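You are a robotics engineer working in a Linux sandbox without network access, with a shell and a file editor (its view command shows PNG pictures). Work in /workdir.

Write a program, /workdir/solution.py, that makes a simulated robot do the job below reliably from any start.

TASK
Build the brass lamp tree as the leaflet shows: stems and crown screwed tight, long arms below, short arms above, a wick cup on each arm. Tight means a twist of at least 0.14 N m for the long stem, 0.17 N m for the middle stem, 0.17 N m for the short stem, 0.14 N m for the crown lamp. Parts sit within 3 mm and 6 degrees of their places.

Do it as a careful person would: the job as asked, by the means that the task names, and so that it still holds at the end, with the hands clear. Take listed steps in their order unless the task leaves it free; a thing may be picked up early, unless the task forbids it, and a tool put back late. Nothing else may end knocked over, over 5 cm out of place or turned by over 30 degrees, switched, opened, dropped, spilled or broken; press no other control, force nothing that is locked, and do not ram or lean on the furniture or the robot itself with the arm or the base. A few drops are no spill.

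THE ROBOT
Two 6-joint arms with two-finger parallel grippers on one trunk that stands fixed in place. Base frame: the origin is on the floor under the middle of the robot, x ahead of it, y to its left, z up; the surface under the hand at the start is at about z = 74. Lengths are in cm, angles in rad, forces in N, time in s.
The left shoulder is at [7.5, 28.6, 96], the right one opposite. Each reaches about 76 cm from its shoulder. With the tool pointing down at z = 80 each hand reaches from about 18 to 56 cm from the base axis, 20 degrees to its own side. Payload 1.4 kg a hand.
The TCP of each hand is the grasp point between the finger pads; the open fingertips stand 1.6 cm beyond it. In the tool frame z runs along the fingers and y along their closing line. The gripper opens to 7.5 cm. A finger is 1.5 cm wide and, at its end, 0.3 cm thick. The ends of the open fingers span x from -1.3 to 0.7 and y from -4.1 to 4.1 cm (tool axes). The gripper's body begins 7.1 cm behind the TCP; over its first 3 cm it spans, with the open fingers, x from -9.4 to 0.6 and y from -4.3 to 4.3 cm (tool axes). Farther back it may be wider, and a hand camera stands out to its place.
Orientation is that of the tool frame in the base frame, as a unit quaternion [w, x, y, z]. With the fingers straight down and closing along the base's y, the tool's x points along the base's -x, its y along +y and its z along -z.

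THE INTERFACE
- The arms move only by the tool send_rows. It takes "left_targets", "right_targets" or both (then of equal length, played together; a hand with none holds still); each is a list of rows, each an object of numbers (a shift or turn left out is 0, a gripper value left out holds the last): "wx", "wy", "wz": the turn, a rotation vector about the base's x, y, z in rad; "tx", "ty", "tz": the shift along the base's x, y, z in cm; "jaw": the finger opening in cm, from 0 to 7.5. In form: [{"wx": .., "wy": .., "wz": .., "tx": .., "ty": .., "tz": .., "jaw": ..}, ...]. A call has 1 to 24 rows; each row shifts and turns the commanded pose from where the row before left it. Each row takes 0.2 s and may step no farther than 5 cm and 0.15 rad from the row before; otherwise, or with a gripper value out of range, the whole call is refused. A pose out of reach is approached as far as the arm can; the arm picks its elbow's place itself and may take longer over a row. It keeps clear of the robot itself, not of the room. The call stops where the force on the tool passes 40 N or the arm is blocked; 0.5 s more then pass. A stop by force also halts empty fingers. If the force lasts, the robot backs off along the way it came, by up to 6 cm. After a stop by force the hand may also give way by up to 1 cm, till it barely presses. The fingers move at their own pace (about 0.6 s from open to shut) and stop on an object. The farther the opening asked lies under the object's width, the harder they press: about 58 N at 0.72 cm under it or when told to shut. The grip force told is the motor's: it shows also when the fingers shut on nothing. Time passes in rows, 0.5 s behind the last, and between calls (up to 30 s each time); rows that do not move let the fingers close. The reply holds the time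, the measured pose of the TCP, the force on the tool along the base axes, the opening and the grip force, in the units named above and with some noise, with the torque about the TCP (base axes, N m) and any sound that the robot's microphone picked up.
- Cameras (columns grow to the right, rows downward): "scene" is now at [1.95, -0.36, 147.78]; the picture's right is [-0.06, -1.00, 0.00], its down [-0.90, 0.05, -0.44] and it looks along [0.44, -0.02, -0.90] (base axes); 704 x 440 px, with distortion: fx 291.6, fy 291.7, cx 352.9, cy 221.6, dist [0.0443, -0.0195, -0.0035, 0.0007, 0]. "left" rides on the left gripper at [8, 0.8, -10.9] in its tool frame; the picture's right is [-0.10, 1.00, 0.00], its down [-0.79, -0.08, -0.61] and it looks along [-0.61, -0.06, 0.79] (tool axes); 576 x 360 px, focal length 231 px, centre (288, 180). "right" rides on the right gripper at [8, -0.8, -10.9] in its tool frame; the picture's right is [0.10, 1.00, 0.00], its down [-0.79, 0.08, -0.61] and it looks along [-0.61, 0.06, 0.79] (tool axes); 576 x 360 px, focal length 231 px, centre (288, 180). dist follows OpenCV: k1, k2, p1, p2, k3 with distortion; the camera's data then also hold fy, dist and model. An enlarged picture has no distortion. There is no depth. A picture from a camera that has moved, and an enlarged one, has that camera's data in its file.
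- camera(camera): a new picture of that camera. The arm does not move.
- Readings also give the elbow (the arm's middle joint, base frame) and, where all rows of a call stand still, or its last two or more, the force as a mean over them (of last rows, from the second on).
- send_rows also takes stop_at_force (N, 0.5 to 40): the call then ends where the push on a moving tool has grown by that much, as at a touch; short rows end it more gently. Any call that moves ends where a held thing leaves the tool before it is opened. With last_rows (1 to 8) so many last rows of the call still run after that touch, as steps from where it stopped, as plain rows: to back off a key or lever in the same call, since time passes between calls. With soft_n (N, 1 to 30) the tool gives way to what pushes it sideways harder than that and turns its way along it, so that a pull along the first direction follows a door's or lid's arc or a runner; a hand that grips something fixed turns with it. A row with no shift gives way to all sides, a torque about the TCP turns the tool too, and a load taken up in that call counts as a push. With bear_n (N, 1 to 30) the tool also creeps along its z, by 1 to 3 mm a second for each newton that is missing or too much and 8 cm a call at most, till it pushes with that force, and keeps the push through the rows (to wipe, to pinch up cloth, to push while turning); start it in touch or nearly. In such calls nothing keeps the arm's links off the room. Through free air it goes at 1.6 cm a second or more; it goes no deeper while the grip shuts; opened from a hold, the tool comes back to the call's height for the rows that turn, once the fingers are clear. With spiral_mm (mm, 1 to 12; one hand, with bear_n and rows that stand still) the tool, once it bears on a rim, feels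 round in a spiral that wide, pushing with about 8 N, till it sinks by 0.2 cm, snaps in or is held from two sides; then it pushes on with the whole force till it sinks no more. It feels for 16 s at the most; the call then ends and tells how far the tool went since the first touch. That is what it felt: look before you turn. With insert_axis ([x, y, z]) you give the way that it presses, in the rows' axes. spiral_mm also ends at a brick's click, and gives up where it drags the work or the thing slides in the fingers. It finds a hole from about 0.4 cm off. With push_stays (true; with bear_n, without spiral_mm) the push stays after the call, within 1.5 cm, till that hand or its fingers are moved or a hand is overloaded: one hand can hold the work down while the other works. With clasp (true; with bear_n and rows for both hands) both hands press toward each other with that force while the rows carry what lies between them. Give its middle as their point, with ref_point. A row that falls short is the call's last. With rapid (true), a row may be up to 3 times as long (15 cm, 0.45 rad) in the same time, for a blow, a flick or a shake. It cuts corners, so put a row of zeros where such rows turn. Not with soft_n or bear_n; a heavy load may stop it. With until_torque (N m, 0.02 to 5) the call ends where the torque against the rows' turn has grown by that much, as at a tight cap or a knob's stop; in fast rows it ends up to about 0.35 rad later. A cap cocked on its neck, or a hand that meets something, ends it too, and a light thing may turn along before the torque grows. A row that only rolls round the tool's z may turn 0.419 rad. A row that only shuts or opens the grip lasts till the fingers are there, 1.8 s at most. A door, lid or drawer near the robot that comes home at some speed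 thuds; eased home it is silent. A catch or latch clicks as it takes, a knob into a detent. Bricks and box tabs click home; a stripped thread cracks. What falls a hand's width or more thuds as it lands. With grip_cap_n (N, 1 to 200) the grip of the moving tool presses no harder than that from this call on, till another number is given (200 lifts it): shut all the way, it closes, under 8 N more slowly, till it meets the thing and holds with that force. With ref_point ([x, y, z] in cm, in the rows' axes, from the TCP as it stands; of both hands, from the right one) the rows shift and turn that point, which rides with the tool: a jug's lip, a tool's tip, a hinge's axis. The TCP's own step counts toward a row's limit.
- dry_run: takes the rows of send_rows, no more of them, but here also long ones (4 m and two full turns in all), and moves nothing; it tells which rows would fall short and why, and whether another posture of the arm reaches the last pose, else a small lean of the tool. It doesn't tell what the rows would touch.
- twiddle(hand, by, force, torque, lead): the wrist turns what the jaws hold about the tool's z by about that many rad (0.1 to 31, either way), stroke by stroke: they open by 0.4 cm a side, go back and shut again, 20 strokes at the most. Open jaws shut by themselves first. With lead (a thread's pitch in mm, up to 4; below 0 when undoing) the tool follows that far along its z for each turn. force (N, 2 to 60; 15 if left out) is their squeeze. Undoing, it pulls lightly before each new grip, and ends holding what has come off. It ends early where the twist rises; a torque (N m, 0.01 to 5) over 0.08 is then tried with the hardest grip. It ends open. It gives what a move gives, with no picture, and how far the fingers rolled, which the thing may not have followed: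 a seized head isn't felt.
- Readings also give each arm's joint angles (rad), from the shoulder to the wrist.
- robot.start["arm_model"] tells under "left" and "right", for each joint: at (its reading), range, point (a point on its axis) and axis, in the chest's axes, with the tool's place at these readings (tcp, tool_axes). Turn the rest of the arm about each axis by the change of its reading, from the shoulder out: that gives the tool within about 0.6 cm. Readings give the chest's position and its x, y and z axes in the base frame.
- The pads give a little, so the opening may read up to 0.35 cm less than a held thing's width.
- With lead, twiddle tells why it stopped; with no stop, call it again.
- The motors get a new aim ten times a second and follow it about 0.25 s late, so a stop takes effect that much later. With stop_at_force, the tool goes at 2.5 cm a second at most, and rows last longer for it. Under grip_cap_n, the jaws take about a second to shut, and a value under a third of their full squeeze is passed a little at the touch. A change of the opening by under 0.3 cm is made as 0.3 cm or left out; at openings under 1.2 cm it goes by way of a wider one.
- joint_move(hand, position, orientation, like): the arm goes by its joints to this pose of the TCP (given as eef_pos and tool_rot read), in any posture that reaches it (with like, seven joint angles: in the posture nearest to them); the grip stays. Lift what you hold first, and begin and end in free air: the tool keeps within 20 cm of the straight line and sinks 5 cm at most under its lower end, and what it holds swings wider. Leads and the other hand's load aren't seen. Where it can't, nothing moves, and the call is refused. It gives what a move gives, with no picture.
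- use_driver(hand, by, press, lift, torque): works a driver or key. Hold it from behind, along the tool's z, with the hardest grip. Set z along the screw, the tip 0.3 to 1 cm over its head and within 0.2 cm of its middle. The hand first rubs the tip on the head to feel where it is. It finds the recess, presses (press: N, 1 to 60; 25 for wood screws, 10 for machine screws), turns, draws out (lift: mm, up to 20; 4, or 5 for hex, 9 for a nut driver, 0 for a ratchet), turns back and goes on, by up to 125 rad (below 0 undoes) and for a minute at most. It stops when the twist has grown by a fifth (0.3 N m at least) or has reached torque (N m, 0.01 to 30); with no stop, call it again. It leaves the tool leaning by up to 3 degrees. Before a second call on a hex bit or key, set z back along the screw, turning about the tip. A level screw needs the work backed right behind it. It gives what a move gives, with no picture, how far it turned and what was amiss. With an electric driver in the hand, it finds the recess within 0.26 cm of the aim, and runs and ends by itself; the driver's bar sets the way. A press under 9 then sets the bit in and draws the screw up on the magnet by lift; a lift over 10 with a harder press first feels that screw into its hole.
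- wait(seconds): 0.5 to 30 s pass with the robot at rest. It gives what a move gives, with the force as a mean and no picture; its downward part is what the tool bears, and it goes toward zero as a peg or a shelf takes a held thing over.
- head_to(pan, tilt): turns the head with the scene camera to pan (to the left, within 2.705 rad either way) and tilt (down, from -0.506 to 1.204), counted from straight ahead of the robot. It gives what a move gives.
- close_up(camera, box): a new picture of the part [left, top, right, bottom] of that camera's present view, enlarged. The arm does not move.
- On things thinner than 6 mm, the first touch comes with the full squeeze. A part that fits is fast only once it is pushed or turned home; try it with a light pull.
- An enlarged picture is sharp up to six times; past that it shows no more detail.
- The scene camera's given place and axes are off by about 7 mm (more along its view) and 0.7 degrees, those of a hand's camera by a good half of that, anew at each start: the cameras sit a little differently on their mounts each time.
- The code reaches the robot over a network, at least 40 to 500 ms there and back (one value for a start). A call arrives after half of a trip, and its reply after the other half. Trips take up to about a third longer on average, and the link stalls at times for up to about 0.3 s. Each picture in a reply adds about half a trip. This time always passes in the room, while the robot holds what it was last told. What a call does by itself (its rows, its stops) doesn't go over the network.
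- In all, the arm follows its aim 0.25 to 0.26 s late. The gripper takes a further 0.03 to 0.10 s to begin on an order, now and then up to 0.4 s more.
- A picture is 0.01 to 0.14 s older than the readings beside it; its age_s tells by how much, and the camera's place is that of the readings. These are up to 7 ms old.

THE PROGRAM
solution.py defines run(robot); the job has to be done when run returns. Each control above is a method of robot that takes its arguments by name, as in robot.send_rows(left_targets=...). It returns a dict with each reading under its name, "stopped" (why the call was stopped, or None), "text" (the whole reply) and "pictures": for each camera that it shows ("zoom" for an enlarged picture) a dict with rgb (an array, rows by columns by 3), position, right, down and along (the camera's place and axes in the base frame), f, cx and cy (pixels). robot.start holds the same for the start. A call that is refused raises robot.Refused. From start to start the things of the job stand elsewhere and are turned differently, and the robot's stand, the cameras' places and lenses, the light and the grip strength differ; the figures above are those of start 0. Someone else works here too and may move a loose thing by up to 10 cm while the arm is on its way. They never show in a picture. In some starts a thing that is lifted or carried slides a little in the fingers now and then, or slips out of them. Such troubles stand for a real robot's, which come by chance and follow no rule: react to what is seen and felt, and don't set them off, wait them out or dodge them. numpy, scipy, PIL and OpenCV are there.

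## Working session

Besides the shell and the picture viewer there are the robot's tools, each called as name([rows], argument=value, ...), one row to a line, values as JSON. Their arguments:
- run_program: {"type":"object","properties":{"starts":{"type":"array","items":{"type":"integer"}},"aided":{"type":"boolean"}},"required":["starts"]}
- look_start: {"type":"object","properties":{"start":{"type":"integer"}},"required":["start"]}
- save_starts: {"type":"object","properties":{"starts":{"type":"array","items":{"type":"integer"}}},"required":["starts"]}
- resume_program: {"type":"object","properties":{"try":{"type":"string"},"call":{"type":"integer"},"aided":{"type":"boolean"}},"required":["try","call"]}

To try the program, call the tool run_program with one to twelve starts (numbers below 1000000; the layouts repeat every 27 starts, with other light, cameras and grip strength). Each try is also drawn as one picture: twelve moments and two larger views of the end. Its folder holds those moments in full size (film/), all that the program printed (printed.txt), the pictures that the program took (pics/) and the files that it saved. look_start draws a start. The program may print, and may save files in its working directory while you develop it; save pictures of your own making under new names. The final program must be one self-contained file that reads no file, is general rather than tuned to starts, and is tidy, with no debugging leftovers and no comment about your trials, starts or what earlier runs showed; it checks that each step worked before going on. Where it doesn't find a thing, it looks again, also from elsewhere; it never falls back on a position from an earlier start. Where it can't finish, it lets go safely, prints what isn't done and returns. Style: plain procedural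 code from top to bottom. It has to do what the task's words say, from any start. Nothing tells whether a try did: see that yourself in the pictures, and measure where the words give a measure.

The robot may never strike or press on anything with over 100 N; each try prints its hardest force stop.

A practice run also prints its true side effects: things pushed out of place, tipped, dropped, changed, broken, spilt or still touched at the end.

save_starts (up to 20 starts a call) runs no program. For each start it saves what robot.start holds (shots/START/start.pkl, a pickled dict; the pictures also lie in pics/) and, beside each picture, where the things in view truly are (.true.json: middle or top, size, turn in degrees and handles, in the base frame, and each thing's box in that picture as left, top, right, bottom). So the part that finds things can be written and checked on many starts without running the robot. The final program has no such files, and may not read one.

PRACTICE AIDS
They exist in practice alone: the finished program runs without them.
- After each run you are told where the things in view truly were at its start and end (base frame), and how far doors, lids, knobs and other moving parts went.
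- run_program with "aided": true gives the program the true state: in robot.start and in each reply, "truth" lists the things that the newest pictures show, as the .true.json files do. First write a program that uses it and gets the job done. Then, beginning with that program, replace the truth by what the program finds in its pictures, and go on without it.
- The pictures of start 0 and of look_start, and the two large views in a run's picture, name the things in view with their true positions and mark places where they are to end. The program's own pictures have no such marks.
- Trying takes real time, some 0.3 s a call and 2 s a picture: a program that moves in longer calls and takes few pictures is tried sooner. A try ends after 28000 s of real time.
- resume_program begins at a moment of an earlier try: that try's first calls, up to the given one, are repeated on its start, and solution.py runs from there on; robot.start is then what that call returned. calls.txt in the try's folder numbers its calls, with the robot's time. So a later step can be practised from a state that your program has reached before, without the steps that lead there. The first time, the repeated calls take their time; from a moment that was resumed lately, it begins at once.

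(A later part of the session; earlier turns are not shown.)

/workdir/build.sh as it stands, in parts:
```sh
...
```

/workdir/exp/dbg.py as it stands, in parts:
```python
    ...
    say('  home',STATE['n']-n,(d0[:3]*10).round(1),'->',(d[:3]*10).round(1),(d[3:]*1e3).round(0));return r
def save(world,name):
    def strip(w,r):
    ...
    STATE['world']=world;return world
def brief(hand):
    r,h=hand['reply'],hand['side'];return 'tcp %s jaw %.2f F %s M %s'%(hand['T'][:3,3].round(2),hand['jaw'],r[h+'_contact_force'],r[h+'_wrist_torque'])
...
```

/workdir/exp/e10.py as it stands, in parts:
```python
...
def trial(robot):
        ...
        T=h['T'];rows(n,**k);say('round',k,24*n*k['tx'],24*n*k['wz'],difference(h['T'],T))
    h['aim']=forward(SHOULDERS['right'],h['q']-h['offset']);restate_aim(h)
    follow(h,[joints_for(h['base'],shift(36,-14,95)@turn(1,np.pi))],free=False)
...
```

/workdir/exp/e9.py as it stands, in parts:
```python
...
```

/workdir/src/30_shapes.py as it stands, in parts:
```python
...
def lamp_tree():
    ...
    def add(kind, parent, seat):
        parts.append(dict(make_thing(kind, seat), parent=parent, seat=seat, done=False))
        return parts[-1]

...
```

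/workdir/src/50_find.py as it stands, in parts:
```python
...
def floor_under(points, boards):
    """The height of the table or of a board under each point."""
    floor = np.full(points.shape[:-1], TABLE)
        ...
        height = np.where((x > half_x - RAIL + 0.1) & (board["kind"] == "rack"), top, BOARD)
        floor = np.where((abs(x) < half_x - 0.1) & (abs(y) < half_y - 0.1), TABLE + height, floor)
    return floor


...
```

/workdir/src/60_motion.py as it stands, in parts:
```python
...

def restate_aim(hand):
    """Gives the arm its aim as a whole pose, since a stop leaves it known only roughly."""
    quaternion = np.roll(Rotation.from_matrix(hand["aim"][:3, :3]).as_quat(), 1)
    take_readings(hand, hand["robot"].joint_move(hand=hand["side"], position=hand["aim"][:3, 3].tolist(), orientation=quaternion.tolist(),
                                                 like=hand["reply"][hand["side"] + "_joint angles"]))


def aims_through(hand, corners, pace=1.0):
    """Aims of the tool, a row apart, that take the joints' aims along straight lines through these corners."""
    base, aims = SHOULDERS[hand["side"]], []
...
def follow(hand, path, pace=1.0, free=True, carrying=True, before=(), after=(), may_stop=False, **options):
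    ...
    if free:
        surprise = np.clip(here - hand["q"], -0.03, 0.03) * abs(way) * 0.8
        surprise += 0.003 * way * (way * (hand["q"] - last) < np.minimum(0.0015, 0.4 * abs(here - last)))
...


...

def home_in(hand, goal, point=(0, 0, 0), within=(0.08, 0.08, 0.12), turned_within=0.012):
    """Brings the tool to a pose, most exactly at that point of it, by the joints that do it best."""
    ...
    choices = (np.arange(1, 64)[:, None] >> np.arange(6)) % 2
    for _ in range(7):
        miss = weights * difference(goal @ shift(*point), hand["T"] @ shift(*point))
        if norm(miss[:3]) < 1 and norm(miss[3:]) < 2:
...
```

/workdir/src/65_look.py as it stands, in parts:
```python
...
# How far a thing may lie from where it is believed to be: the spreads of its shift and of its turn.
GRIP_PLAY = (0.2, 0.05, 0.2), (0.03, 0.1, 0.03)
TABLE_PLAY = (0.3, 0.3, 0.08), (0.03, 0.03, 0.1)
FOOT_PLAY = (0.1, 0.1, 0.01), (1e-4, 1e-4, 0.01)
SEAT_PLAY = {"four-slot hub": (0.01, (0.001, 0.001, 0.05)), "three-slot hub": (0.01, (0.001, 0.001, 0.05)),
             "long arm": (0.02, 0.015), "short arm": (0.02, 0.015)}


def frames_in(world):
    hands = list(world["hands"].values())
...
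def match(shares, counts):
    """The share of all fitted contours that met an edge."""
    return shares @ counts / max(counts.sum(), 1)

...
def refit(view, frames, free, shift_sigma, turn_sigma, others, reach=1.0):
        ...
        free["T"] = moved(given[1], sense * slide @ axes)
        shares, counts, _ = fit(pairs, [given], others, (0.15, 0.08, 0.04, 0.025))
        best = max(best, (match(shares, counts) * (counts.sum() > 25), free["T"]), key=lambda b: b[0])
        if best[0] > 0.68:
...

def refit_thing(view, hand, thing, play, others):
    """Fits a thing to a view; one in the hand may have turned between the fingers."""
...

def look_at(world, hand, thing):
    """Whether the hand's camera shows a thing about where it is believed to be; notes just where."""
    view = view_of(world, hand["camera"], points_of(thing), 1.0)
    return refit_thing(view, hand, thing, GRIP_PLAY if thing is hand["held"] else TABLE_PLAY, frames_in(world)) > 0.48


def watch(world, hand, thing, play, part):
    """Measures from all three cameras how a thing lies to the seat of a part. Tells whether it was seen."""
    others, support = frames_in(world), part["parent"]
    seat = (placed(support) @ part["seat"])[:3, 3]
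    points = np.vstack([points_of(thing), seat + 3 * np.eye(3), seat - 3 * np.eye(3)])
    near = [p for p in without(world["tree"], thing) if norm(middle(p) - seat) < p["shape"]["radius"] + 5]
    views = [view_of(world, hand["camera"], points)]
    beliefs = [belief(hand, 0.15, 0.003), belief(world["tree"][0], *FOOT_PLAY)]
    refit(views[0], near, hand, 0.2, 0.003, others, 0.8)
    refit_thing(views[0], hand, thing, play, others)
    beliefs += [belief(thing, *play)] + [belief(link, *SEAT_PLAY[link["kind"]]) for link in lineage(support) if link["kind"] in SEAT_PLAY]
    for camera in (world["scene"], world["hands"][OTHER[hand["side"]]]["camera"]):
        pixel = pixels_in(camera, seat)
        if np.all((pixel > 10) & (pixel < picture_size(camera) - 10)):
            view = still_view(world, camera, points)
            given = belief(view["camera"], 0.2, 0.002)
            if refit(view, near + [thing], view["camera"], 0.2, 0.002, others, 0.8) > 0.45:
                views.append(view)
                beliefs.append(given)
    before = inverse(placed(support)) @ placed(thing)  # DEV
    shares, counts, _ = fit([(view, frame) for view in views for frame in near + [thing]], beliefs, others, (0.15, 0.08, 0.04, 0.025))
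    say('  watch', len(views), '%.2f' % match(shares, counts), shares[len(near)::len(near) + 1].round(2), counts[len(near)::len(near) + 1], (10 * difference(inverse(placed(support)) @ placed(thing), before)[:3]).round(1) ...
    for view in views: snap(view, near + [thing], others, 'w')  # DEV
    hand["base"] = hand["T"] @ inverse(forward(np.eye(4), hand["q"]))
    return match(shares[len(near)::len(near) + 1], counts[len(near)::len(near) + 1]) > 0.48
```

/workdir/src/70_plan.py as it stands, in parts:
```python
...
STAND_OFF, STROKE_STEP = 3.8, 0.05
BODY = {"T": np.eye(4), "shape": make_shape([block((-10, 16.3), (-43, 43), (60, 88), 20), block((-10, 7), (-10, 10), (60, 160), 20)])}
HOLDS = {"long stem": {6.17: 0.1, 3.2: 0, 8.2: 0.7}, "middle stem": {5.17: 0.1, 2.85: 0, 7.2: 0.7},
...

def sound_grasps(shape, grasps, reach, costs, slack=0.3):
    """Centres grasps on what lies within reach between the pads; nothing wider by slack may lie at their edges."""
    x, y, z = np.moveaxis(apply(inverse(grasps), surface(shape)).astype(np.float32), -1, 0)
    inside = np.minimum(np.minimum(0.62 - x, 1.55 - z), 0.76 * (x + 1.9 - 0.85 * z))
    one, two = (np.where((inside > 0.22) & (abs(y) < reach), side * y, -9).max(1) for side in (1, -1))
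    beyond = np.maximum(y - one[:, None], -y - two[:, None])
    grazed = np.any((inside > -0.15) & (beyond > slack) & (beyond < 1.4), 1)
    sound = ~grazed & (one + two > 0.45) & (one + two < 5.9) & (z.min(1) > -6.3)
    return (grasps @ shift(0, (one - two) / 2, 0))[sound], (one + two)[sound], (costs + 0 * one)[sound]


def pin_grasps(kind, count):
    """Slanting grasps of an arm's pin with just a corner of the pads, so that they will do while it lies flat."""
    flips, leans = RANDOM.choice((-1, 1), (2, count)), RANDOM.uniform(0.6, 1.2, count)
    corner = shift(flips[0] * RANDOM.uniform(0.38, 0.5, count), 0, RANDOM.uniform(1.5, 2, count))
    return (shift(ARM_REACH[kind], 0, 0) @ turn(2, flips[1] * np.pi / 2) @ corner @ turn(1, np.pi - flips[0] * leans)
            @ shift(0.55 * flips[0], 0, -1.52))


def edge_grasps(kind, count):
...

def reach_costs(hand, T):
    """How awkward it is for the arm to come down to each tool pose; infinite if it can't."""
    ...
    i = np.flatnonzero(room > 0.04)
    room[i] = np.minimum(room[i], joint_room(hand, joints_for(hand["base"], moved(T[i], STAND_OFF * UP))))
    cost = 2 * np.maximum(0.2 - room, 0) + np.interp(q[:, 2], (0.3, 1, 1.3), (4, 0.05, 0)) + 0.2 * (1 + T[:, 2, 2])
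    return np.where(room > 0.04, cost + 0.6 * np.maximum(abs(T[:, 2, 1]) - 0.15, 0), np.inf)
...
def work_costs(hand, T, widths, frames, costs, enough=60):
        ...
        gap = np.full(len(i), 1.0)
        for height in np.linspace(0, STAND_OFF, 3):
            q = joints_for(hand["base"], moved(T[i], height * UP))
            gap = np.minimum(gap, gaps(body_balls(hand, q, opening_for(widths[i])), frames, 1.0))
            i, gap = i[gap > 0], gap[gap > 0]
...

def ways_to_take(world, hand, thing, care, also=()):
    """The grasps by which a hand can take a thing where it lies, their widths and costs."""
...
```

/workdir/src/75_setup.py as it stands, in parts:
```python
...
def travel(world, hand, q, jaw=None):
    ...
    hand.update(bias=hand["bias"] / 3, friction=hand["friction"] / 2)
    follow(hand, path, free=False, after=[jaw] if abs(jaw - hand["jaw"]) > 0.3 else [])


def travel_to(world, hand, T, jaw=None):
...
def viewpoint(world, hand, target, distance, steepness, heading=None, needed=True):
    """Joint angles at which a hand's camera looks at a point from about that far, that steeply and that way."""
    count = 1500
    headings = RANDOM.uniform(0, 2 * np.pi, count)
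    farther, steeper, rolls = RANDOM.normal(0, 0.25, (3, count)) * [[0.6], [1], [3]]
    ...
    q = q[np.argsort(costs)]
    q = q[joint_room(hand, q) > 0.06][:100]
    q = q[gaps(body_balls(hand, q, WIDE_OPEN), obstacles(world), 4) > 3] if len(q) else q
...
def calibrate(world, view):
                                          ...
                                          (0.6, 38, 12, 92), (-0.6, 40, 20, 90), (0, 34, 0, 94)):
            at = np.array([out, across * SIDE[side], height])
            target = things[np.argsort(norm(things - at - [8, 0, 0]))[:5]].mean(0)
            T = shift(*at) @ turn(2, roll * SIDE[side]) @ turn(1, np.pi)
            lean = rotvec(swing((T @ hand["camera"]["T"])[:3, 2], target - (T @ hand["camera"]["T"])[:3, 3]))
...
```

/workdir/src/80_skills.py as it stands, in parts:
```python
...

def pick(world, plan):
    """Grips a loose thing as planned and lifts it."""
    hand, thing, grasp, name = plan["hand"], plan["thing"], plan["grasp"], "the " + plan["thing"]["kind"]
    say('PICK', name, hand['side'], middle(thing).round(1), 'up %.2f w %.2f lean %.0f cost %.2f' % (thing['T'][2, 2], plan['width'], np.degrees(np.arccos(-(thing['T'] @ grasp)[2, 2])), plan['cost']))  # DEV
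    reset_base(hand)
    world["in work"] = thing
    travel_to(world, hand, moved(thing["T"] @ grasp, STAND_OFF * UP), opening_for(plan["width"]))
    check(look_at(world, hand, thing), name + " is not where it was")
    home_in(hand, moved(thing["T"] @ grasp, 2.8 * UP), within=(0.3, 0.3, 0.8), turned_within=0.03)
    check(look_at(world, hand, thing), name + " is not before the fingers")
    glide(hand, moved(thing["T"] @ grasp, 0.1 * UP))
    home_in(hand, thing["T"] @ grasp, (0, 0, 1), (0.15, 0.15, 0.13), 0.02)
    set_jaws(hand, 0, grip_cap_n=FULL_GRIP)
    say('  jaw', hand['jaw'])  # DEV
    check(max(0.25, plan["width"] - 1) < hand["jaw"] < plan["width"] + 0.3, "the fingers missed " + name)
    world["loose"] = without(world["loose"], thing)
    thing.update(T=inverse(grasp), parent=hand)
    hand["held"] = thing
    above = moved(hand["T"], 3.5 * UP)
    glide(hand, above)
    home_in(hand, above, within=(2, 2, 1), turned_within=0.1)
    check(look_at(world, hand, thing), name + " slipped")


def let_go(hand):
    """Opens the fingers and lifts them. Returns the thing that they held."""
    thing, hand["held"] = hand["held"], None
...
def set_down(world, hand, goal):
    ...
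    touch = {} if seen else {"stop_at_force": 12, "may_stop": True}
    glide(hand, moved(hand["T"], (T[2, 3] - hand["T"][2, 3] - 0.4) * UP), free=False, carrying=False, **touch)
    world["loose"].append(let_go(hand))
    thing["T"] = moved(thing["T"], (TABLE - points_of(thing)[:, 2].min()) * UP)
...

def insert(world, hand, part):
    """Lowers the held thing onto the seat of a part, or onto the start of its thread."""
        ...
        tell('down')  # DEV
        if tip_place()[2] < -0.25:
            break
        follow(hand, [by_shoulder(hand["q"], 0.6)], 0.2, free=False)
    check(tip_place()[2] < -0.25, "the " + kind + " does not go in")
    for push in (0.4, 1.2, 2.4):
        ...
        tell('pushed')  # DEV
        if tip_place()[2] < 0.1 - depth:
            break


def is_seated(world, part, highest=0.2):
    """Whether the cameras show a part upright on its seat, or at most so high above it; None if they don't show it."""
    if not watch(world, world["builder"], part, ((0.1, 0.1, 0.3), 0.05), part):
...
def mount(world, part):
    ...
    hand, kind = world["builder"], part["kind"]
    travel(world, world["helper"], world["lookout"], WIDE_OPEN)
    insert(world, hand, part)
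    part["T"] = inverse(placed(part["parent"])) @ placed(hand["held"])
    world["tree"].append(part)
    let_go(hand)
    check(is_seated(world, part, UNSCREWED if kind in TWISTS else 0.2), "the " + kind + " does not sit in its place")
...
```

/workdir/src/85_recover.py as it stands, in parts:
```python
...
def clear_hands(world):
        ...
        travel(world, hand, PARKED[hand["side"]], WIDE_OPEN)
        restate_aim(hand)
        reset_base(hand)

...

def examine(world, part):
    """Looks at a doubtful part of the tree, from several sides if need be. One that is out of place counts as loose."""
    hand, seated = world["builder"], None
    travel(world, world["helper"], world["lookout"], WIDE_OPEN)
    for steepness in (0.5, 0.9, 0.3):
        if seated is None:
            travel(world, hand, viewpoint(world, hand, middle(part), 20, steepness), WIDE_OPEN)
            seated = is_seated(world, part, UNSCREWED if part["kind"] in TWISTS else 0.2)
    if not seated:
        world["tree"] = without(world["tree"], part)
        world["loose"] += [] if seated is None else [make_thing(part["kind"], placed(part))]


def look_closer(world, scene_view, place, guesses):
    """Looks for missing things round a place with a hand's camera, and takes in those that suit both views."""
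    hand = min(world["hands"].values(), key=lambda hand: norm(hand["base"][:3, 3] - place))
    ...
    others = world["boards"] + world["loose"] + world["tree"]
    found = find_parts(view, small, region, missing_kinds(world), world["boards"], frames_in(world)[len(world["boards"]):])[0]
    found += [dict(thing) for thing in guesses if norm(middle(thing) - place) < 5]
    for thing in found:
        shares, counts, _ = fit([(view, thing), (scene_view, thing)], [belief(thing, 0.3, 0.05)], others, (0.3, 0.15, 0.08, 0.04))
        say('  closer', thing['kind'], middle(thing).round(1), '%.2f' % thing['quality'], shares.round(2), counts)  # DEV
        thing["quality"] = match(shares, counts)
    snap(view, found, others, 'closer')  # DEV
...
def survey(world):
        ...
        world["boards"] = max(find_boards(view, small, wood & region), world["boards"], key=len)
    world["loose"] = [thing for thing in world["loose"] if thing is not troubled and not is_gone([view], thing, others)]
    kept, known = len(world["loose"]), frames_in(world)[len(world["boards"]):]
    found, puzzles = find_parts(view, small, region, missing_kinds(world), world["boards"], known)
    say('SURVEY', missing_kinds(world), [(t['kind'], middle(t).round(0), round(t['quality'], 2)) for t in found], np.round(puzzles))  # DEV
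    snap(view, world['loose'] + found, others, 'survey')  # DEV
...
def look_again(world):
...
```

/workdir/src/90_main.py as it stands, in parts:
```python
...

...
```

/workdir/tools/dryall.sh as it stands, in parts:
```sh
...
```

```bash
cd /workdir && cp -r src /tmp/src_028 && cat > /tmp/p1.py <<'E'
import sys;sys.path.insert(0,'/workdir/tools');from ed import *
# A
fn('refit_thing','''
def likely_poses(views, hand, thing, others):
    """Poses in which to look for a thing: as believed, shifted onto edges and, if held, turned between the fingers."""
    given, axes = thing["T"], np.eye(3) if thing["parent"] is None else placed(thing["parent"])[:3, :3]
    turns = [turn(axis, sense * angle) for axis, angle in SLIPS for sense in (1, -1) if thing is hand["held"]]
    yield given
    for slip in [np.eye(4)] + turns:
        for view in views:
            start = thing["T"] = shift(0, 0, 1) @ slip @ shift(0, 0, -1) @ given
            for slide in likely_shifts(view, [thing], others, 1.0, 1 + (len(views) == 1)):
                yield moved(start, slide @ axes)


def refit_thing(views, hand, thing, play, others):
    """Fits a thing to views, the nearer to its believed pose the better. Tells how well it suits them."""
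    given, best, points = thing["T"], (0, thing["T"]), skin(thing["shape"])
    for start in likely_poses(views, hand, thing, others):
        thing["T"] = start
        shares, counts, _ = fit([(view, thing) for view in views], [belief(thing, *play)], others, FINE)
        change = norm(apply(thing["T"], points) - apply(given, points)).mean()
        TRIED.append((match(shares, counts), change))  # DEV
        best = max(best, (match(shares, counts) - 0.08 * min(change, 1), thing["T"]), key=lambda b: b[0])
        if best[0] > 0.68:
            break
    thing["T"] = best[1] if best[0] > 0.4 else given
    return best[0]
''')
fn('look_at','''
def look_at(world, hand, thing):
    """Whether the hand's camera shows a thing about where it is believed to be; notes just where."""
    view = view_of(world, hand["camera"], points_of(thing), 1.0)
    return refit_thing([view], hand, thing, GRIP_PLAY if thing is hand["held"] else TABLE_PLAY, frames_in(world)) > 0.46
''')
fn('watch','''
def watch(world, hand, thing, play, part):
    """Measures from all three cameras how a thing lies to the seat of a part. Tells whether it was seen."""
    others, support = frames_in(world), part["parent"]
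    seat = (placed(support) @ part["seat"])[:3, 3]
    points = np.vstack([points_of(thing), seat + 3 * np.eye(3), seat - 3 * np.eye(3)])
    near = [p for p in without(world["tree"], thing) if norm(middle(p) - seat) < p["shape"]["radius"] + 5]
    views = [view_of(world, hand["camera"], points)]
    beliefs = [belief(hand, 0.15, 0.003), belief(world["tree"][0], *FOOT_PLAY)]
    beliefs += [belief(link, *SEAT_PLAY[link["kind"]]) for link in lineage(support) if link["kind"] in SEAT_PLAY]
    refit(views[0], near, hand, 0.2, 0.003, others, 0.8)
    for camera in (world["scene"], world["hands"][OTHER[hand["side"]]]["camera"]):
        pixel = pixels_in(camera, seat)
        if np.all((pixel > 10) & (pixel < picture_size(camera) - 10)):
            view = still_view(world, camera, points)
            given = belief(view["camera"], 0.2, 0.002)
            if any(refit(view, frames, view["camera"], 0.2, 0.002, others, 0.8) > 0.45 for frames in (near, near + [thing])):
                views.append(view)
                beliefs.append(given)
    refit_thing(views, hand, thing, play, others)
    pairs = [(view, frame) for frame in [thing] + near for view in views]
    shares, counts, _ = fit(pairs, beliefs + [belief(thing, *play)], others, FINE)
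    say('  watch', len(views), '%.2f' % match(shares, counts), shares[:len(views)].round(2), counts[:len(views)])  # DEV
    for view in views: snap(view, near + [thing], others, 'w')  # DEV
    hand["base"] = hand["T"] @ inverse(forward(np.eye(4), hand["q"]))
    return match(shares[:len(views)], counts[:len(views)]) > 0.48
''')
sub('''    return shares @ counts / max(counts.sum(), 1)''','''    return shares @ counts / max(counts.sum(), 40)''')
sub('''        shares, counts, _ = fit(pairs, [given], others, (0.15, 0.08, 0.04, 0.025))
        best = max(best, (match(shares, counts) * (counts.sum() > 25), free["T"]), key=lambda b: b[0])''','''        shares, counts, _ = fit(pairs, [given], others, FINE)
        best = max(best, (match(shares, counts), free["T"]), key=lambda b: b[0])''')
sub('''GRIP_PLAY = (0.2, 0.05, 0.2), (0.03, 0.1, 0.03)
TABLE_PLAY = (0.3, 0.3, 0.08), (0.03, 0.03, 0.1)''','''GRIP_PLAY = (0.13, 0.05, 0.13), (0.025, 0.05, 0.025)
TABLE_PLAY = (0.3, 0.3, 0.11), (0.025, 0.025, 0.1)''')
sub('''"short arm": (0.02, 0.015)}
''','''"short arm": (0.02, 0.015)}
SLIPS = (1, 0.2), (0, 0.2), (2, 0.2), (1, 0.42), (0, 0.45), (2, 0.45), (1, 0.65), (1, 0.9)
FINE = 0.15, 0.08, 0.04, 0.025
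''')
# B
fn('sound_grasps','''
def sound_grasps(shape, grasps, reach, costs, slack=0.3):
    """Centres grasps on what lies within reach between the pads; nothing wider by slack may lie at their edges.

    The two pads should touch right opposite each other, and well within their faces.
    """
    x, y, z = np.moveaxis(apply(inverse(grasps), surface(shape)).astype(np.float32), -1, 0)
    inside = np.minimum(np.minimum(0.62 - x, 1.55 - z), 0.76 * (x + 1.9 - 0.85 * z))
    heights = np.array([np.where((inside > 0.22) & (abs(y) < reach), side * y, -9) for side in (1, -1)])
    one, two = heights.max(2)
    touched = heights > heights.max(2, keepdims=True) - 0.03
    patches = np.stack([(touched * c).sum(2) / touched.sum(2) for c in (x, z)], -1)
    skew = norm(patches[0] - patches[1]) / np.maximum(one + two, 0.4)
    costs = costs + 3 * np.maximum(skew - 0.05, 0) + 1.5 * np.maximum(0.42 - (touched * inside).max(2).min(0), 0)
    beyond = np.maximum(y - one[:, None], -y - two[:, None])
    grazed = np.any((inside > -0.15) & (beyond > slack) & (beyond < 1.4), 1)
    sound = ~grazed & (one + two > 0.45) & (one + two < 5.9) & (z.min(1) > -6.3) & (skew < 0.6)
    return (grasps @ shift(0, (one - two) / 2, 0))[sound], (one + two)[sound], costs[sound]
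''')
# F
sub('''BODY = {"T": np.eye(4), "shape": make_shape([block((-10, 16.3), (-43, 43), (60, 88), 20), block((-10, 7), (-10, 10), (60, 160), 20)])}''',
'''BODY = {"T": np.eye(4), "shape": make_shape([block((-10, 13), (-48, 48), (60, 88), 20), block((13, 18.2), (-48, 48), (60, 89.2), 20),
                                             block((-10, 7), (-10, 10), (60, 160), 20)])}''')
# way out
sub('''def reach_costs(hand, T):''','''def backed_off(T, by):
    """The pose of open fingers that have left a tool pose: upward, as far as they can without going sideways."""
    slant = T[..., 2:3, 1]
    return moved(T, by * unit(UP - slant * T[..., :3, 1] - 0.3 * abs(slant) * T[..., :3, 2]))


def reach_costs(hand, T):''')
sub('''    room[i] = np.minimum(room[i], joint_room(hand, joints_for(hand["base"], moved(T[i], STAND_OFF * UP))))
''','''    for above in (moved(T[i], STAND_OFF * UP), backed_off(T[i], STAND_OFF)):
        room[i] = np.minimum(room[i], joint_room(hand, joints_for(hand["base"], above)))
''')
sub('''        for height in np.linspace(0, STAND_OFF, 3):
            q = joints_for(hand["base"], moved(T[i], height * UP))
            gap = np.minimum(gap, gaps(body_balls(hand, q, opening_for(widths[i])), frames, 1.0))''','''        for back, up in STAND_OFF * np.array([(0, 0), (0.5, 0), (1, 0), (0, 1)]):
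            q = joints_for(hand["base"], moved(backed_off(T[i], back), up * UP))
            gap = np.minimum(gap, gaps(body_balls(hand, q, opening_for(widths[i])), frames, 1.0, TABLE - 0.25))''')
sub('''def ways_to_take(''','''def roomy_opening(world, hand, T, width):
    """The opening for a width at a tool pose, made wider where the fingers have room."""
    jaws, q = opening_for(width + np.array([1.6, 0.8, 0])), joints_for(hand["base"], np.array([T, backed_off(T, 2)]))
    gap = np.array([[gaps(body_balls(hand, q, jaw), obstacles(world), 0.7, floor).min() for floor in (0, TABLE)] for jaw in jaws])
    return jaws[np.argmax(np.all(gap > gap[-1] - 0.05, 1))]


def ways_to_take(''')
fn('pick','''
def pick(world, plan):
    """Grips a loose thing as planned and lifts it."""
    hand, thing, grasp, name = plan["hand"], plan["thing"], plan["grasp"], "the " + plan["thing"]["kind"]
    say('PICK', name, hand['side'], middle(thing).round(1), 'up %.2f w %.2f lean %.0f cost %.2f' % (thing['T'][2, 2], plan['width'], np.degrees(np.arccos(-(thing['T'] @ grasp)[2, 2])), plan['cost']))  # DEV
    reset_base(hand)
    world["in work"] = thing
    travel_to(world, hand, backed_off(thing["T"] @ grasp, STAND_OFF), roomy_opening(world, hand, thing["T"] @ grasp, plan["width"]))
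    check(look_at(world, hand, thing), name + " is not where it was")
    home_in(hand, backed_off(thing["T"] @ grasp, 2.4), within=(0.25, 0.25, 0.6), turned_within=0.03)
    check(look_at(world, hand, thing), name + " is not before the fingers")
    home_in(hand, backed_off(thing["T"] @ grasp, 1.2), (0, 0, 1), (0.3, 0.3, 0.5), 0.03)
    glide(hand, backed_off(thing["T"] @ grasp, 0.1))
    home_in(hand, thing["T"] @ grasp, (0, 0, 1), (0.15, 0.15, 0.13), 0.02, 4)
    set_jaws(hand, 0, grip_cap_n=FULL_GRIP)
    say('  jaw', hand['jaw'])  # DEV
    check(max(0.25, plan["width"] - 1) < hand["jaw"] < plan["width"] + 0.3, "the fingers missed " + name)
    world["loose"] = without(world["loose"], thing)
    miss = difference(inverse(thing["T"] @ grasp) @ hand["T"], np.eye(4))
    thing.update(T=inverse(grasp @ shift(miss[0], 0, miss[2]) @ turn(1, miss[4])), parent=hand)
    hand["held"] = thing
    above = moved(hand["T"], 3.5 * UP)
    glide(hand, above)
    home_in(hand, above, within=(2, 2, 1), turned_within=0.1)
    check(look_at(world, hand, thing), name + " slipped")
''')
fn('let_go','''
def let_go(world, hand):
    """Opens the fingers and lifts them off the thing that they held."""
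    reparent(hand["held"], None)
    hand["held"] = None
    set_jaws(hand, roomy_opening(world, hand, hand["T"], hand["jaw"]))
    glide(hand, backed_off(hand["T"], STAND_OFF))
''')
sub('''- 0.4) * UP), free=False, carrying=False, **touch)
    world["loose"].append(let_go(hand))''','''- 0.8) * UP), 0.1, free=False, carrying=False, **touch)
    world["loose"].append(thing)
    let_go(world, hand)''')
sub('''turned_within=0.012):''','''turned_within=0.012, tries=7):''')
sub('''    for _ in range(7):
        miss = weights''','''    for _ in range(tries):
        miss = weights''')
sub("* abs(way) * 0.8","* abs(way) * 0.65")
# D
sub('''        if tip_place()[2] < -0.25:
            break
        follow(hand, [by_shoulder(hand["q"], 0.6)], 0.2, free=False)
    check(tip_place()[2] < -0.25, "the " + kind + " does not go in")''','''        if tip_place()[2] > -0.42:
            check(watch(world, hand, thing, GRIP_PLAY, part), "the " + kind + " slipped")
            tell('seen')  # DEV
        if tip_place()[2] < -0.2:
            break
        follow(hand, [by_shoulder(hand["q"], 0.6)], 0.2, free=False)
    check(tip_place()[2] < -0.2, "the " + kind + " does not go in")''')
sub('''        if tip_place()[2] < 0.1 - depth:
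            break
''','''        if tip_place()[2] < 0.1 - depth:
            break
    check(watch(world, hand, thing, GRIP_PLAY, part), "the " + kind + " slipped")
    tell('seen')  # DEV
    check(norm(tip_place()[:2]) < 0.35 and tip_place()[2] < -0.5 * depth, "the " + kind + " is not in its place")
''')
sub('''    travel(world, world["helper"], world["lookout"], WIDE_OPEN)
    insert(world, hand, part)''','''    post_lookout(world, part)
    insert(world, hand, part)''')
sub('''    world["tree"].append(part)
    let_go(hand)''','''    world["tree"].append(part)
    let_go(world, hand)''')
sub('''    travel(world, world["helper"], world["lookout"], WIDE_OPEN)
    travel_to(world, hand, moved(plan_stroke''','''    post_lookout(world, part)
    travel_to(world, hand, moved(plan_stroke''')
sub('''def insert(world, hand, part):''','''def post_lookout(world, part):
    """Brings the helper's camera to where it sees a part's seat beside the trunk, and an arm by its face."""
    out = (placed(part["parent"]) @ part["seat"] - world["tree"][0]["T"])[:2, 3]
    sideways = abs(np.sin(world["headings"] - np.arctan2(out[1], out[0]))) * (norm(out) > 1)
    travel(world, world["helper"], world["lookouts"][np.argmax(sideways + [0.22, 0, 0])], WIDE_OPEN)


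def insert(world, hand, part):''')
sub('''    world["lookout"] = viewpoint(world, helper, (*world["site"], TABLE + 14), max(np.hypot(x, y), 40), 0.3, np.arctan2(y, x))
''','''    world["headings"] = np.arctan2(y, x) + np.array([0, -0.4, 0.4])
    world["lookouts"] = [viewpoint(world, helper, (*world["site"], TABLE + 14), max(np.hypot(x, y), 40), 0.3, heading)
                         for heading in world["headings"]]
''')
sub("(forward(helper['base'], world['lookout']) @ helper['camera']['T'])[:3, 3].round(0))","*(forward(helper['base'], world['lookouts']) @ helper['camera']['T'])[:, :3, 3].round(0))")
# E
fn('examine','''
def examine(world, part):
    """Looks at a doubtful part of the tree, from several sides if need be. One that is out of place counts as loose."""
    hand, seated = world["builder"], None
    post_lookout(world, part)
    for distance, steepness in ((20, 0.5), (23, 0.9), (26, 0.6)):
        q = viewpoint(world, hand, middle(part), distance, steepness, needed=False)
        if seated is None and q is not None:
            travel(world, hand, q, WIDE_OPEN)
            seated = is_seated(world, part, UNSCREWED if part["kind"] in TWISTS else 0.2)
    part["lost"] = seated is None
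    if not seated:
        world["tree"] = without(world["tree"], part)
        world["loose"] += [] if part["lost"] else [make_thing(part["kind"], placed(part))]
''')
sub("parent=parent, seat=seat, done=False))","parent=parent, seat=seat, done=False, lost=False))")
sub('''    for part in [part for part in world["tree"] if not part["done"]]:
        examine(world, part)
''','''    world["loose"] = without(world["loose"], world["in work"])
    for part in due_parts(world):
        if part["lost"] and part["parent"]["done"] and part["kind"] in missing_kinds(world):
            part["T"] = part["seat"]
            world["tree"].append(part)
    for part in [part for part in world["tree"] if not part["done"]]:
        examine(world, part)
''')
sub('''if thing is not troubled and not is_gone''','''if not is_gone''')
sub("    q = q[joint_room(hand, q) > 0.06][:100]","    q = q[joint_room(hand, q) > 0.06][:200]")
sub("    count = 1500\n","    count = 4000\n")
# C
sub('''    found = find_parts(view, small, region, missing_kinds(world), world["boards"], frames_in(world)[len(world["boards"]):])[0]
    found += [dict(thing) for thing in guesses if norm(middle(thing) - place) < 5]
    for thing in found:
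        shares, counts, _ = fit([(view, thing), (scene_view, thing)], [belief(thing, 0.3, 0.05)], others, (0.3, 0.15, 0.08, 0.04))
        say('  closer', thing['kind'], middle(thing).round(1), '%.2f' % thing['quality'], shares.round(2), counts)  # DEV
        thing["quality"] = match(shares, counts)''','''    landmarks = [frame for frame in others if norm(middle(frame) - place) < frame["shape"]["radius"] + 10]
    camera_play = 0.02 if refit(view, landmarks, view["camera"], 0.3, 0.002, frames_in(world)) > 0.55 else 0.3
    found = find_missing(world, view, small, region)[0] + [dict(thing) for thing in guesses if norm(middle(thing) - place) < 5]
    for thing in found:
        closer = dict(view, camera=dict(view["camera"]))
        beliefs = [belief(thing, (0.3, 0.3, 0.06), 0.05), belief(closer["camera"], camera_play, 0.001)]
        shares, counts, _ = fit([(closer, thing), (scene_view, thing)], beliefs, others, (0.3, 0.15, 0.08, 0.04))
        say('  closer', thing['kind'], middle(thing).round(1), '%.2f' % thing['quality'], shares.round(2), counts, 'low %.2f' % points_of(thing)[:, 2].min())  # DEV
        thing["quality"] = match(shares, counts)''')
sub('''def look_closer(''','''def find_missing(world, view, small, region):
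    """Things of the missing kinds in a region of a view, also on the boards or the foot, and the places of other brass."""
    known = frames_in(world)[len(world["boards"]):]
    return find_parts(view, small, region, missing_kinds(world), world["boards"] + world["tree"][:1], known)


def look_closer(''')
sub('''    kept, known = len(world["loose"]), frames_in(world)[len(world["boards"]):]
    found, puzzles = find_parts(view, small, region, missing_kinds(world), world["boards"], known)
''','''    kept = len(world["loose"])
    found, puzzles = find_missing(world, view, small, region)
''')
sub('''        floor = np.where((abs(x) < half_x - 0.1)''','''        if board["kind"] == "foot":
            height = np.interp(np.hypot(x, y), (2, 5.55, 5.9, 5.95), (2.7, 1.2, 0.8, 0))
        floor = np.where((abs(x) < half_x - 0.1)''')
sub('''"""The height of the table or of a board under each point."""''','''"""The height of the table, of a board or of the foot under each point."""''')
# K
fn('restate_aim','''
def restate_aim(hand):
    """Gives the arm its aim as a whole pose, since stops and many small steps leave it known only roughly."""
    if joint_room(hand, joints_for(SHOULDERS[hand["side"]], hand["aim"]) + hand["offset"]) > 0.08:
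        quaternion = np.roll(Rotation.from_matrix(hand["aim"][:3, :3]).as_quat(), 1)
        with suppress(hand["robot"].Refused):
            take_readings(hand, hand["robot"].joint_move(hand=hand["side"], position=hand["aim"][:3, 3].tolist(), orientation=quaternion.tolist(),
                                                         like=hand["reply"][hand["side"] + "_joint angles"]))
''')
sub("import os\n\n","import os\nfrom contextlib import suppress\n\n")
sub('''    follow(hand, path, free=False, after=[jaw] if abs(jaw - hand["jaw"]) > 0.3 else [])
''','''    follow(hand, path, free=False, after=[jaw] if abs(jaw - hand["jaw"]) > 0.3 else [])
    restate_aim(hand)
''')
sub('''        restate_aim(hand)
        reset_base(hand)''','''        reset_base(hand)''')
# H
sub('''            at = np.array([out, across * SIDE[side], height])
            target = things[np.argsort(norm(things - at - [8, 0, 0]))[:5]].mean(0)
''','''            at = RANDOM.normal([out, across * SIDE[side], height], (1, 1, 0))
            target = things[np.argsort(norm(things - at - [8, 0, 0]))[:5]].mean(0)
            at[1] = np.clip(at[1], target[1] - 14, target[1] + 14)
''')
E
python /tmp/p1.py && cat >> exp/dbg.py <<'E'
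TRIED=[];_refit_thing=refit_thing
def refit_thing(views,hand,thing,play,others):
    TRIED.clear();T0=thing['T'].copy();s=_refit_thing(views,hand,thing,play,others);d=difference(thing['T'],T0)
    say('  thing',thing['kind'],len(views),'%.2f'%s,'first %.2f n %d'%(TRIED[0][0],len(TRIED)),(d[:3]*10).round(1),(d[3:]*1e3).round(0))
    if sys._getframe(1).f_code.co_name!='watch': snap(views[0],[thing],others,'%s %.2f'%(thing['kind'],s))
    return s
class Light(pickle.Pickler):
    def persistent_id(s,o):
        if isinstance(o,Spy): return 'robot'
        if isinstance(o,np.ndarray) and o.dtype==np.uint8 and o.ndim==3: return 'rgb %d %d'%o.shape[:2]
        if isinstance(o,dict) and 'solids' in o:
            for k,v in dict(SHAPES,room=TREE_ROOM).items():
                if o is v: return k
class Heavy(pickle.Unpickler):
    def persistent_load(s,k): return None if k=='robot' else np.zeros((*map(int,k.split()[1:]),3),np.uint8) if k.startswith('rgb') else dict(SHAPES,room=TREE_ROOM)[k]
def save(world,name,*more):
    with open(name+'.pkl','wb') as f: Light(f).dump((world,STATE['n'],more))
    if not more: say('SAVED',name)
def restore(robot,path):
    world,STATE['n'],*more=Heavy(open(path,'rb')).load();world['robot']=robot;STATE['args']=more and more[0]
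    for h in world['hands'].values(): h['robot']=robot
    for f in frames_in(world)+world['parts']:
        if 'kind' in f: f['shape']=SHAPES[f['kind']]
    for p in world['parts']: p.setdefault('lost',False)
    if 'lookout' in world: world.update(lookouts=[world['lookout']]*3,headings=np.zeros(3))
    STATE['world']=world;return world
def recorded(f):
    def g(world,*a):
        save(world,'k%d'%STATE['n'],f.__name__,*a);return f(world,*a)
    return g
watch,look_at=recorded(watch),recorded(look_at)
_restate=restate_aim
def restate_aim(hand):
    q=hand['q'];n=STATE['n'];_restate(hand)
    if n==STATE['n'] or abs(q-hand['q']).max()>.01: say('  restate',STATE['n']-n,(1e3*(hand['q']-q)).round(0))
E
python - <<'E'
import re
s=open('/workdir/exp/dbg.py').read()
i=s.index('def save(world,name):');j=s.index('def brief(')
open('/workdir/exp/dbg.py','w').write(s[:i]+s[j:])
E
bash build.sh exp/e9.py && python tools/names.py; timeout 200 python tools/dry.py 10 | tail -50 | cut -c1-170
```

```text
undefined set()
unused {'shot', 'persistent_load', 'truths', '__init__', '__getattr__', 'resumed', 'persistent_id', 'dump'}
[491 1158s] SEAT cup [0. 0. 0.] [0. 0. 0.]
[491 1158s] PICK the cup right [54.  -6.2 75.5] up 1.00 w 3.90 lean 37 cost 0.10
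[501 1175s] INSERT cup lean 37
[508 1188s]   over [0.6 1.  5.5] [10. -6. -2.] tcp [36.04 -1.06 91.95] jaw 3.90 F [0.2, -0.5, 0.1] M [0, 0, 0.4]
[509 1191s]   down [-0.4 -1.5 -7. ] [-19.   9.  -3.] tcp [35.98 -1.2  90.71] jaw 3.90 F [0.2, -0.5, 0.1] M [0, 0, 0.4]
[510 1193s]   pushed [  0.   -0.  -13.8] [-0. -0.  0.] tcp [36.   -1.12 90.03] jaw 3.90 F [0.2, -0.5, 0.1] M [0, 0, 0.4]
[510 1193s]   seen [  0.   -0.  -13.8] [-0. -0.  0.] tcp [36.   -1.12 90.03] jaw 3.90 F [0.2, -0.5, 0.1] M [0, 0, 0.4]
[512 1197s] SEAT cup [0. 0. 0.] [0. 0. 0.]
[512 1197s] PICK the cup right [ 38.2 -34.7  75.5] up 1.00 w 3.90 lean 1 cost 0.00
[522 1220s] INSERT cup lean 1
[524 1226s] NOPATH 1
[529 1239s]   over [-1.3 -0.2  5.6] [16. -6.  0.] tcp [23.61 -0.52 91.93] jaw 3.90 F [0.2, -0.5, 0.1] M [0, 0, 0.4]
[530 1241s]   down [ 1.8  0.5 -6.9] [-20.   9.  -0.] tcp [23.55 -0.69 90.68] jaw 3.90 F [0.2, -0.5, 0.1] M [0, 0, 0.4]
[531 1243s]   pushed [  0.    0.  -13.8] [-0.  0. -0.] tcp [23.58 -0.59 90.  ] jaw 3.90 F [0.2, -0.5, 0.1] M [0, 0, 0.4]
[531 1243s]   seen [  0.    0.  -13.8] [-0.  0. -0.] tcp [23.58 -0.59 90.  ] jaw 3.90 F [0.2, -0.5, 0.1] M [0, 0, 0.4]
[533 1247s] SEAT cup [0. 0. 0.] [0. 0. 0.]
[533 1247s] PICK the cup right [ 28.8 -40.5  75.5] up 1.00 w 3.90 lean 2 cost 0.00
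[533 1247s] NOPATH 1
[544 1271s] INSERT cup lean 2
[547 1277s] NOPATH 1
[552 1288s]   over [-1.4 -1.4  5.6] [ 22. -13.   0.] tcp [ 22.43 -13.15  92.14] jaw 3.90 F [0.2, -0.5, 0.1] M [0, 0, 0.4]
[553 1291s]   down [ 1.8  2.1 -6.9] [-28.  18.  -0.] tcp [ 22.31 -13.37  90.89] jaw 3.90 F [0.2, -0.5, 0.1] M [0, 0, 0.4]
[554 1293s]   pushed [  0.    0.  -13.8] [-0.  0. -0.] tcp [ 22.37 -13.24  90.2 ] jaw 3.90 F [0.2, -0.5, 0.1] M [0, 0, 0.4]
[554 1293s]   seen [  0.    0.  -13.8] [-0.  0. -0.] tcp [ 22.37 -13.24  90.2 ] jaw 3.90 F [0.2, -0.5, 0.1] M [0, 0, 0.4]
[556 1297s] SEAT cup [0. 0. 0.] [0. 0. 0.]
[556 1297s] PICK the cup right [67.  -9.2 75.5] up 1.00 w 3.90 lean 47 cost 0.45
[566 1318s] INSERT cup lean 47
[570 1325s]   over [0.1 0.  5.5] [16. -6.  0.] tcp [25.63 -1.57 98.43] jaw 3.90 F [0.2, -0.5, 0.1] M [0, 0, 0.4]
[571 1328s]   down [ 0.2 -0.3 -7. ] [-21.   8.  -0.] tcp [25.67 -1.5  97.18] jaw 3.90 F [0.2, -0.5, 0.1] M [0, 0, 0.4]
[572 1330s]   pushed [  0.   -0.  -13.8] [-0. -0. -0.] tcp [25.64 -1.52 96.5 ] jaw 3.90 F [0.2, -0.5, 0.1] M [0, 0, 0.4]
[572 1330s]   seen [  0.   -0.  -13.8] [-0. -0. -0.] tcp [25.64 -1.52 96.5 ] jaw 3.90 F [0.2, -0.5, 0.1] M [0, 0, 0.4]
[574 1334s] SEAT cup [0. 0. 0.] [0. 0. 0.]
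[574 1334s] PICK the cup right [ 32.6 -51.4  75.5] up 1.00 w 3.90 lean 16 cost 0.02
[584 1352s] INSERT cup lean 16
[589 1361s]   over [-0.1  0.   5.5] [  9. -22.   0.] tcp [ 25.75 -12.47  98.97] jaw 3.90 F [0.2, -0.5, 0.1] M [0, 0, 0.4]
[590 1365s]   down [ 0.3  0.2 -7. ] [-11.  28.  -0.] tcp [ 25.88 -12.42  97.72] jaw 3.90 F [0.2, -0.5, 0.1] M [0, 0, 0.4]
[591 1366s]   pushed [  0.   -0.  -13.8] [0. 0. 0.] tcp [ 25.81 -12.44  97.04] jaw 3.90 F [0.2, -0.5, 0.1] M [0, 0, 0.4]
[591 1366s]   seen [  0.   -0.  -13.8] [0. 0. 0.] tcp [ 25.81 -12.44  97.04] jaw 3.90 F [0.2, -0.5, 0.1] M [0, 0, 0.4]
[593 1371s] SEAT cup [0. 0. 0.] [0. 0. 0.]
[593 1371s] PICK the cup right [ 58.3 -54.4  75.5] up 1.00 w 3.90 lean 30 cost 0.24
[602 1385s] INSERT cup lean 30
[606 1393s]   over [-0.   0.2  5.5] [ 12. -11.   1.] tcp [34.83 -7.61 98.99] jaw 3.90 F [0.2, -0.5, 0.1] M [0, 0, 0.4]
[607 1395s]   down [-0.3  0.  -7. ] [-12.  16.   0.] tcp [34.91 -7.55 97.76] jaw 3.90 F [0.2, -0.5, 0.1] M [0, 0, 0.4]
[608 1397s]   pushed [ -0.   -0.  -13.8] [-0.  0. -0.] tcp [34.88 -7.59 97.07] jaw 3.90 F [0.2, -0.5, 0.1] M [0, 0, 0.4]
[608 1397s]   seen [ -0.   -0.  -13.8] [-0.  0. -0.] tcp [34.88 -7.59 97.07] jaw 3.90 F [0.2, -0.5, 0.1] M [0, 0, 0.4]
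[610 1402s] SEAT cup [0. 0. 0.] [0. 0. 0.]
[612 1408s] HUB four-slot hub yaw -48.1 
[612 1408s] HUB three-slot hub yaw 116.9 
The lamp tree is built.
[618 1417s] cpu 18 mem 159
```

```bash
cd /workdir && sed -i "s#open('/workdir/solution.py').read(),'/workdir/solution.py'#open('/tmp/dry_solution.py').read(),'/tmp/dry_solution.py'#" tools/dry.py && echo 'cat src/[0-9]*.py exp/dog.py exp/log.py exp/dbg.py exp/e9.py > /tmp/dry_solution.py' >> build.sh && bash build.sh exp/e9.py && cat > /tmp/k.py <<'E'
exec(open('/workdir/tools/off.py').read())
for k in KIT:
    g,w,c=grasps_of(k);print(k,len(g),[(float(a),int((np.round(w*2)/2==a).sum()),np.percentile(c[np.round(w*2)/2==a],[10,50,90]).round(2).tolist()) for a in np.unique(np.round(w*2)/2)])
E
timeout 100 python /tmp/k.py; cat >> tools/dry_more.py <<'E'
_sighting=sighting
def sighting(w,h):
    eye=placed(h['camera']);n=sum(np.all(abs(pixels_in(h['camera'],middle(f))-[288,180])<[286,178]) and norm(middle(f)-eye[:3,3])<50 for f in w['boards']+w['loose']);_say('SIGHT',n)
    return _sighting(w,h) if n>=3 else None
E
sed -i 's#/SITE/{#/SIGHT/{if($NF<4)t=t" s"$NF} /SITE/{#' tools/dryall.sh; bash tools/dryall.sh
```

```text
foot 204 [(2.5, 204, [0.0, 0.0, 0.03])]
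long stem 4150 [(1.0, 772, [0.7, 0.7, 0.7]), (1.5, 17, [1.14, 3.6, 3.79]), (2.0, 1228, [0.1, 0.1, 0.63]), (2.5, 358, [0.1, 0.1, 0.3]), (3.0, 1753, [0.0, 0.0, 1.1]), (3.5, 22, [2.29, 2.44, 2.73])]
middle stem 3969 [(1.0, 769, [0.7, 0.7, 0.7]), (1.5, 19, [0.94, 3.72, 3.85]), (2.0, 1265, [0.1, 0.1, 0.62]), (2.5, 1902, [0.0, 0.0, 0.95]), (3.0, 14, [2.29, 2.54, 2.71])]
short stem 2061 [(1.0, 87, [0.7, 0.7, 0.81]), (1.5, 37, [0.84, 1.08, 1.34]), (2.0, 1658, [0.0, 0.0, 0.62]), (2.5, 279, [1.39, 1.61, 2.07])]
four-slot hub 1985 [(5.5, 1985, [0.0, 0.0, 1.0])]
three-slot hub 2002 [(5.0, 1634, [0.0, 0.0, 0.85]), (5.5, 368, [0.71, 0.83, 1.26])]
long arm 2536 [(0.5, 2048, [0.0, 0.09, 0.57]), (1.0, 219, [0.6, 1.47, 2.22]), (1.5, 65, [0.69, 1.42, 2.24]), (2.0, 9, [1.81, 2.29, 2.37]), (2.5, 16, [0.78, 1.83, 2.2]), (3.0, 66, [1.35, 1.59, 2.12]), (3.5, 78, [1.25, 1.56, 1.88]), (4.0, 26, [0.99, 1.54, 1.84]), (4.5, 7, [0.92, 1.19, 1.75]), (5.0, 2, [1.24, 1.29, 1.34])]
short arm 2216 [(0.5, 1619, [0.0, 0.0, 0.59]), (1.0, 99, [0.67, 1.49, 2.28]), (1.5, 4, [1.22, 1.5, 1.71]), (2.0, 5, [1.74, 1.89, 2.19]), (2.5, 107, [1.12, 1.42, 1.74]), (3.0, 139, [0.7, 1.0, 1.47]), (3.5, 134, [1.06, 1.34, 1.56]), (4.0, 55, [0.6, 0.84, 1.15]), (4.5, 1, [1.51, 1.51, 1.51]), (5.5, 12, [0.86, 0.95, 1.14]), (6.0, 41, [0.6, 0.73, 1.07])]
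crown 1904 [(3.5, 84, [0.6, 0.74, 1.53]), (4.0, 82, [2.09, 2.5, 2.59]), (4.5, 11, [1.43, 1.66, 2.51]), (5.0, 156, [1.4, 1.74, 2.07]), (5.5, 1571, [0.0, 0.0, 0.65])]
cup 1930 [(2.0, 69, [1.14, 1.73, 1.88]), (3.5, 146, [1.23, 1.6, 1.85]), (4.0, 1715, [0.0, 0.0, 1.17])]
0 right [ 36.4 -17. ] D 33.1 crowd 2.5  picks 30 1676s] 17  longa=2.73 longa=2.55 shorta=2.30 
1 right [ 34.7 -14.7] D 32.5 crowd 3.4  picks 15 894s] 10  [374 894s] TROUBLE no long arm is to be seen
2 left [35.4 23. ] D 30.2 crowd 0.7  picks 33 1790s] 38  longa=2.65 np1 shorta=2.38 np1 
3 right [ 29.1 -48.6] D 29.7 crowd 1.5  picks 27 1506s] 27  longs=2.40 shorta=3.45 np1 
4 right [ 34.2 -37.9] D 29.3 crowd 2.3  picks 25 1521s] 52  np1 
5 right [31.3 -9.4] D 32.7 crowd 1.3  picks 26 1440s] 42  longa=3.52 np1 np1 
6 right [ 38.  -41.8] D 34.1 crowd 2.4  picks 27 1547s] 66  shorta=4.27 
7 right [ 39.  -24.2] D 33.5 crowd 3.7  picks 34 1756s] 60  shorta=3.06 longs=8.27 longs=5.35 np1 longa=3.62 shorta=8.39 shorta=2.62 np1 
8 right [ 33.9 -11.5] D 33.5 crowd 3.3  picks 29 1501s] 83  s3 longa=2.40 np1 
9 right [ 32.2 -46.4] D 31.0 crowd 1.4  picks 26 1523s] 76  longs=2.25 shorts=2.90 
10 right [29.7 -7.7] D 32.5 crowd 1.2  picks 26 1449s] 98  longa=3.17 longa=2.30 np1 
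11 right [ 32.1 -44.4] D 29.8 crowd 1.3  picks 26 1558s] 90  shorta=8.53 shorta=2.38 
12 right [ 39.6 -39. ] D 34.8 crowd 2.2  picks 30 1771s] 115  longs=2.30 middles=5.08 longa=3.82 np1 longa=2.82 longa=3.88 np1 
13 right [ 33.6 -50. ] D 34.1 crowd 1.7  picks 30 1676s] 108  cupr=5.56 longa=2.57 longa=2.47 np1 shorta=3.28 np1 
14 right [ 33.3 -50.1] D 33.9 crowd 1.5  picks 25 1537s] 129  cupr=3.59 np1 
15 right [ 36.1 -18.2] D 32.3 crowd 2.5  picks 27 1658s] 123  s3 shorta=4.01 
16 right [ 34.4 -43.7] D 31.5 crowd 1.3  picks 29 1717s] 147  longs=2.70 np1 shorta=3.56 np1 cupl=2.31 
17 left [33.8 45. ] D 31.5 crowd 1.3  picks 29 1624s] 140  np1 
18 right [ 38.4 -43.5] D 35.1 crowd 2.4  picks 28 1523s] 161  middles=3.12 shorts=2.50 shorta=2.56 shorta=2.32 np1 
19 right [ 40.  -29.2] D 34.0 crowd 3.0  picks 29 1683s] 157  longs=2.91 np1 
20 right [25.5 -4.4] D 32.2 crowd 2.1  picks 29 1483s] 179  s3 np1 shorta=8.62 shorta=8.18 shorta=7.39 shorta=3.78 np1 [639 1483s] TROUBLE the cup does not come to hand
21 right [ 34.1 -40.1] D 29.8 crowd 3.2  picks 25 1465s] 173  np1 np1 np1 
22 right [ 34.1 -13.8] D 32.4 crowd 2.4  picks 27 1488s] 192  four-sloth=3.20 longa=2.21 
23 right [ 36.4 -18.4] D 32.5 crowd 2.6  picks 14 886s] 181  [364 886s] TROUBLE no long arm is to be seen
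24 right [30.3 -7.4] D 33.2 crowd 1.2  picks 26 1430s] 207  shorta=2.40 shorta=2.91 
25 right [ 29.4 -50.5] D 31.1 crowd 1.6  picks 26 1515s] 195  shorta=4.38 
```

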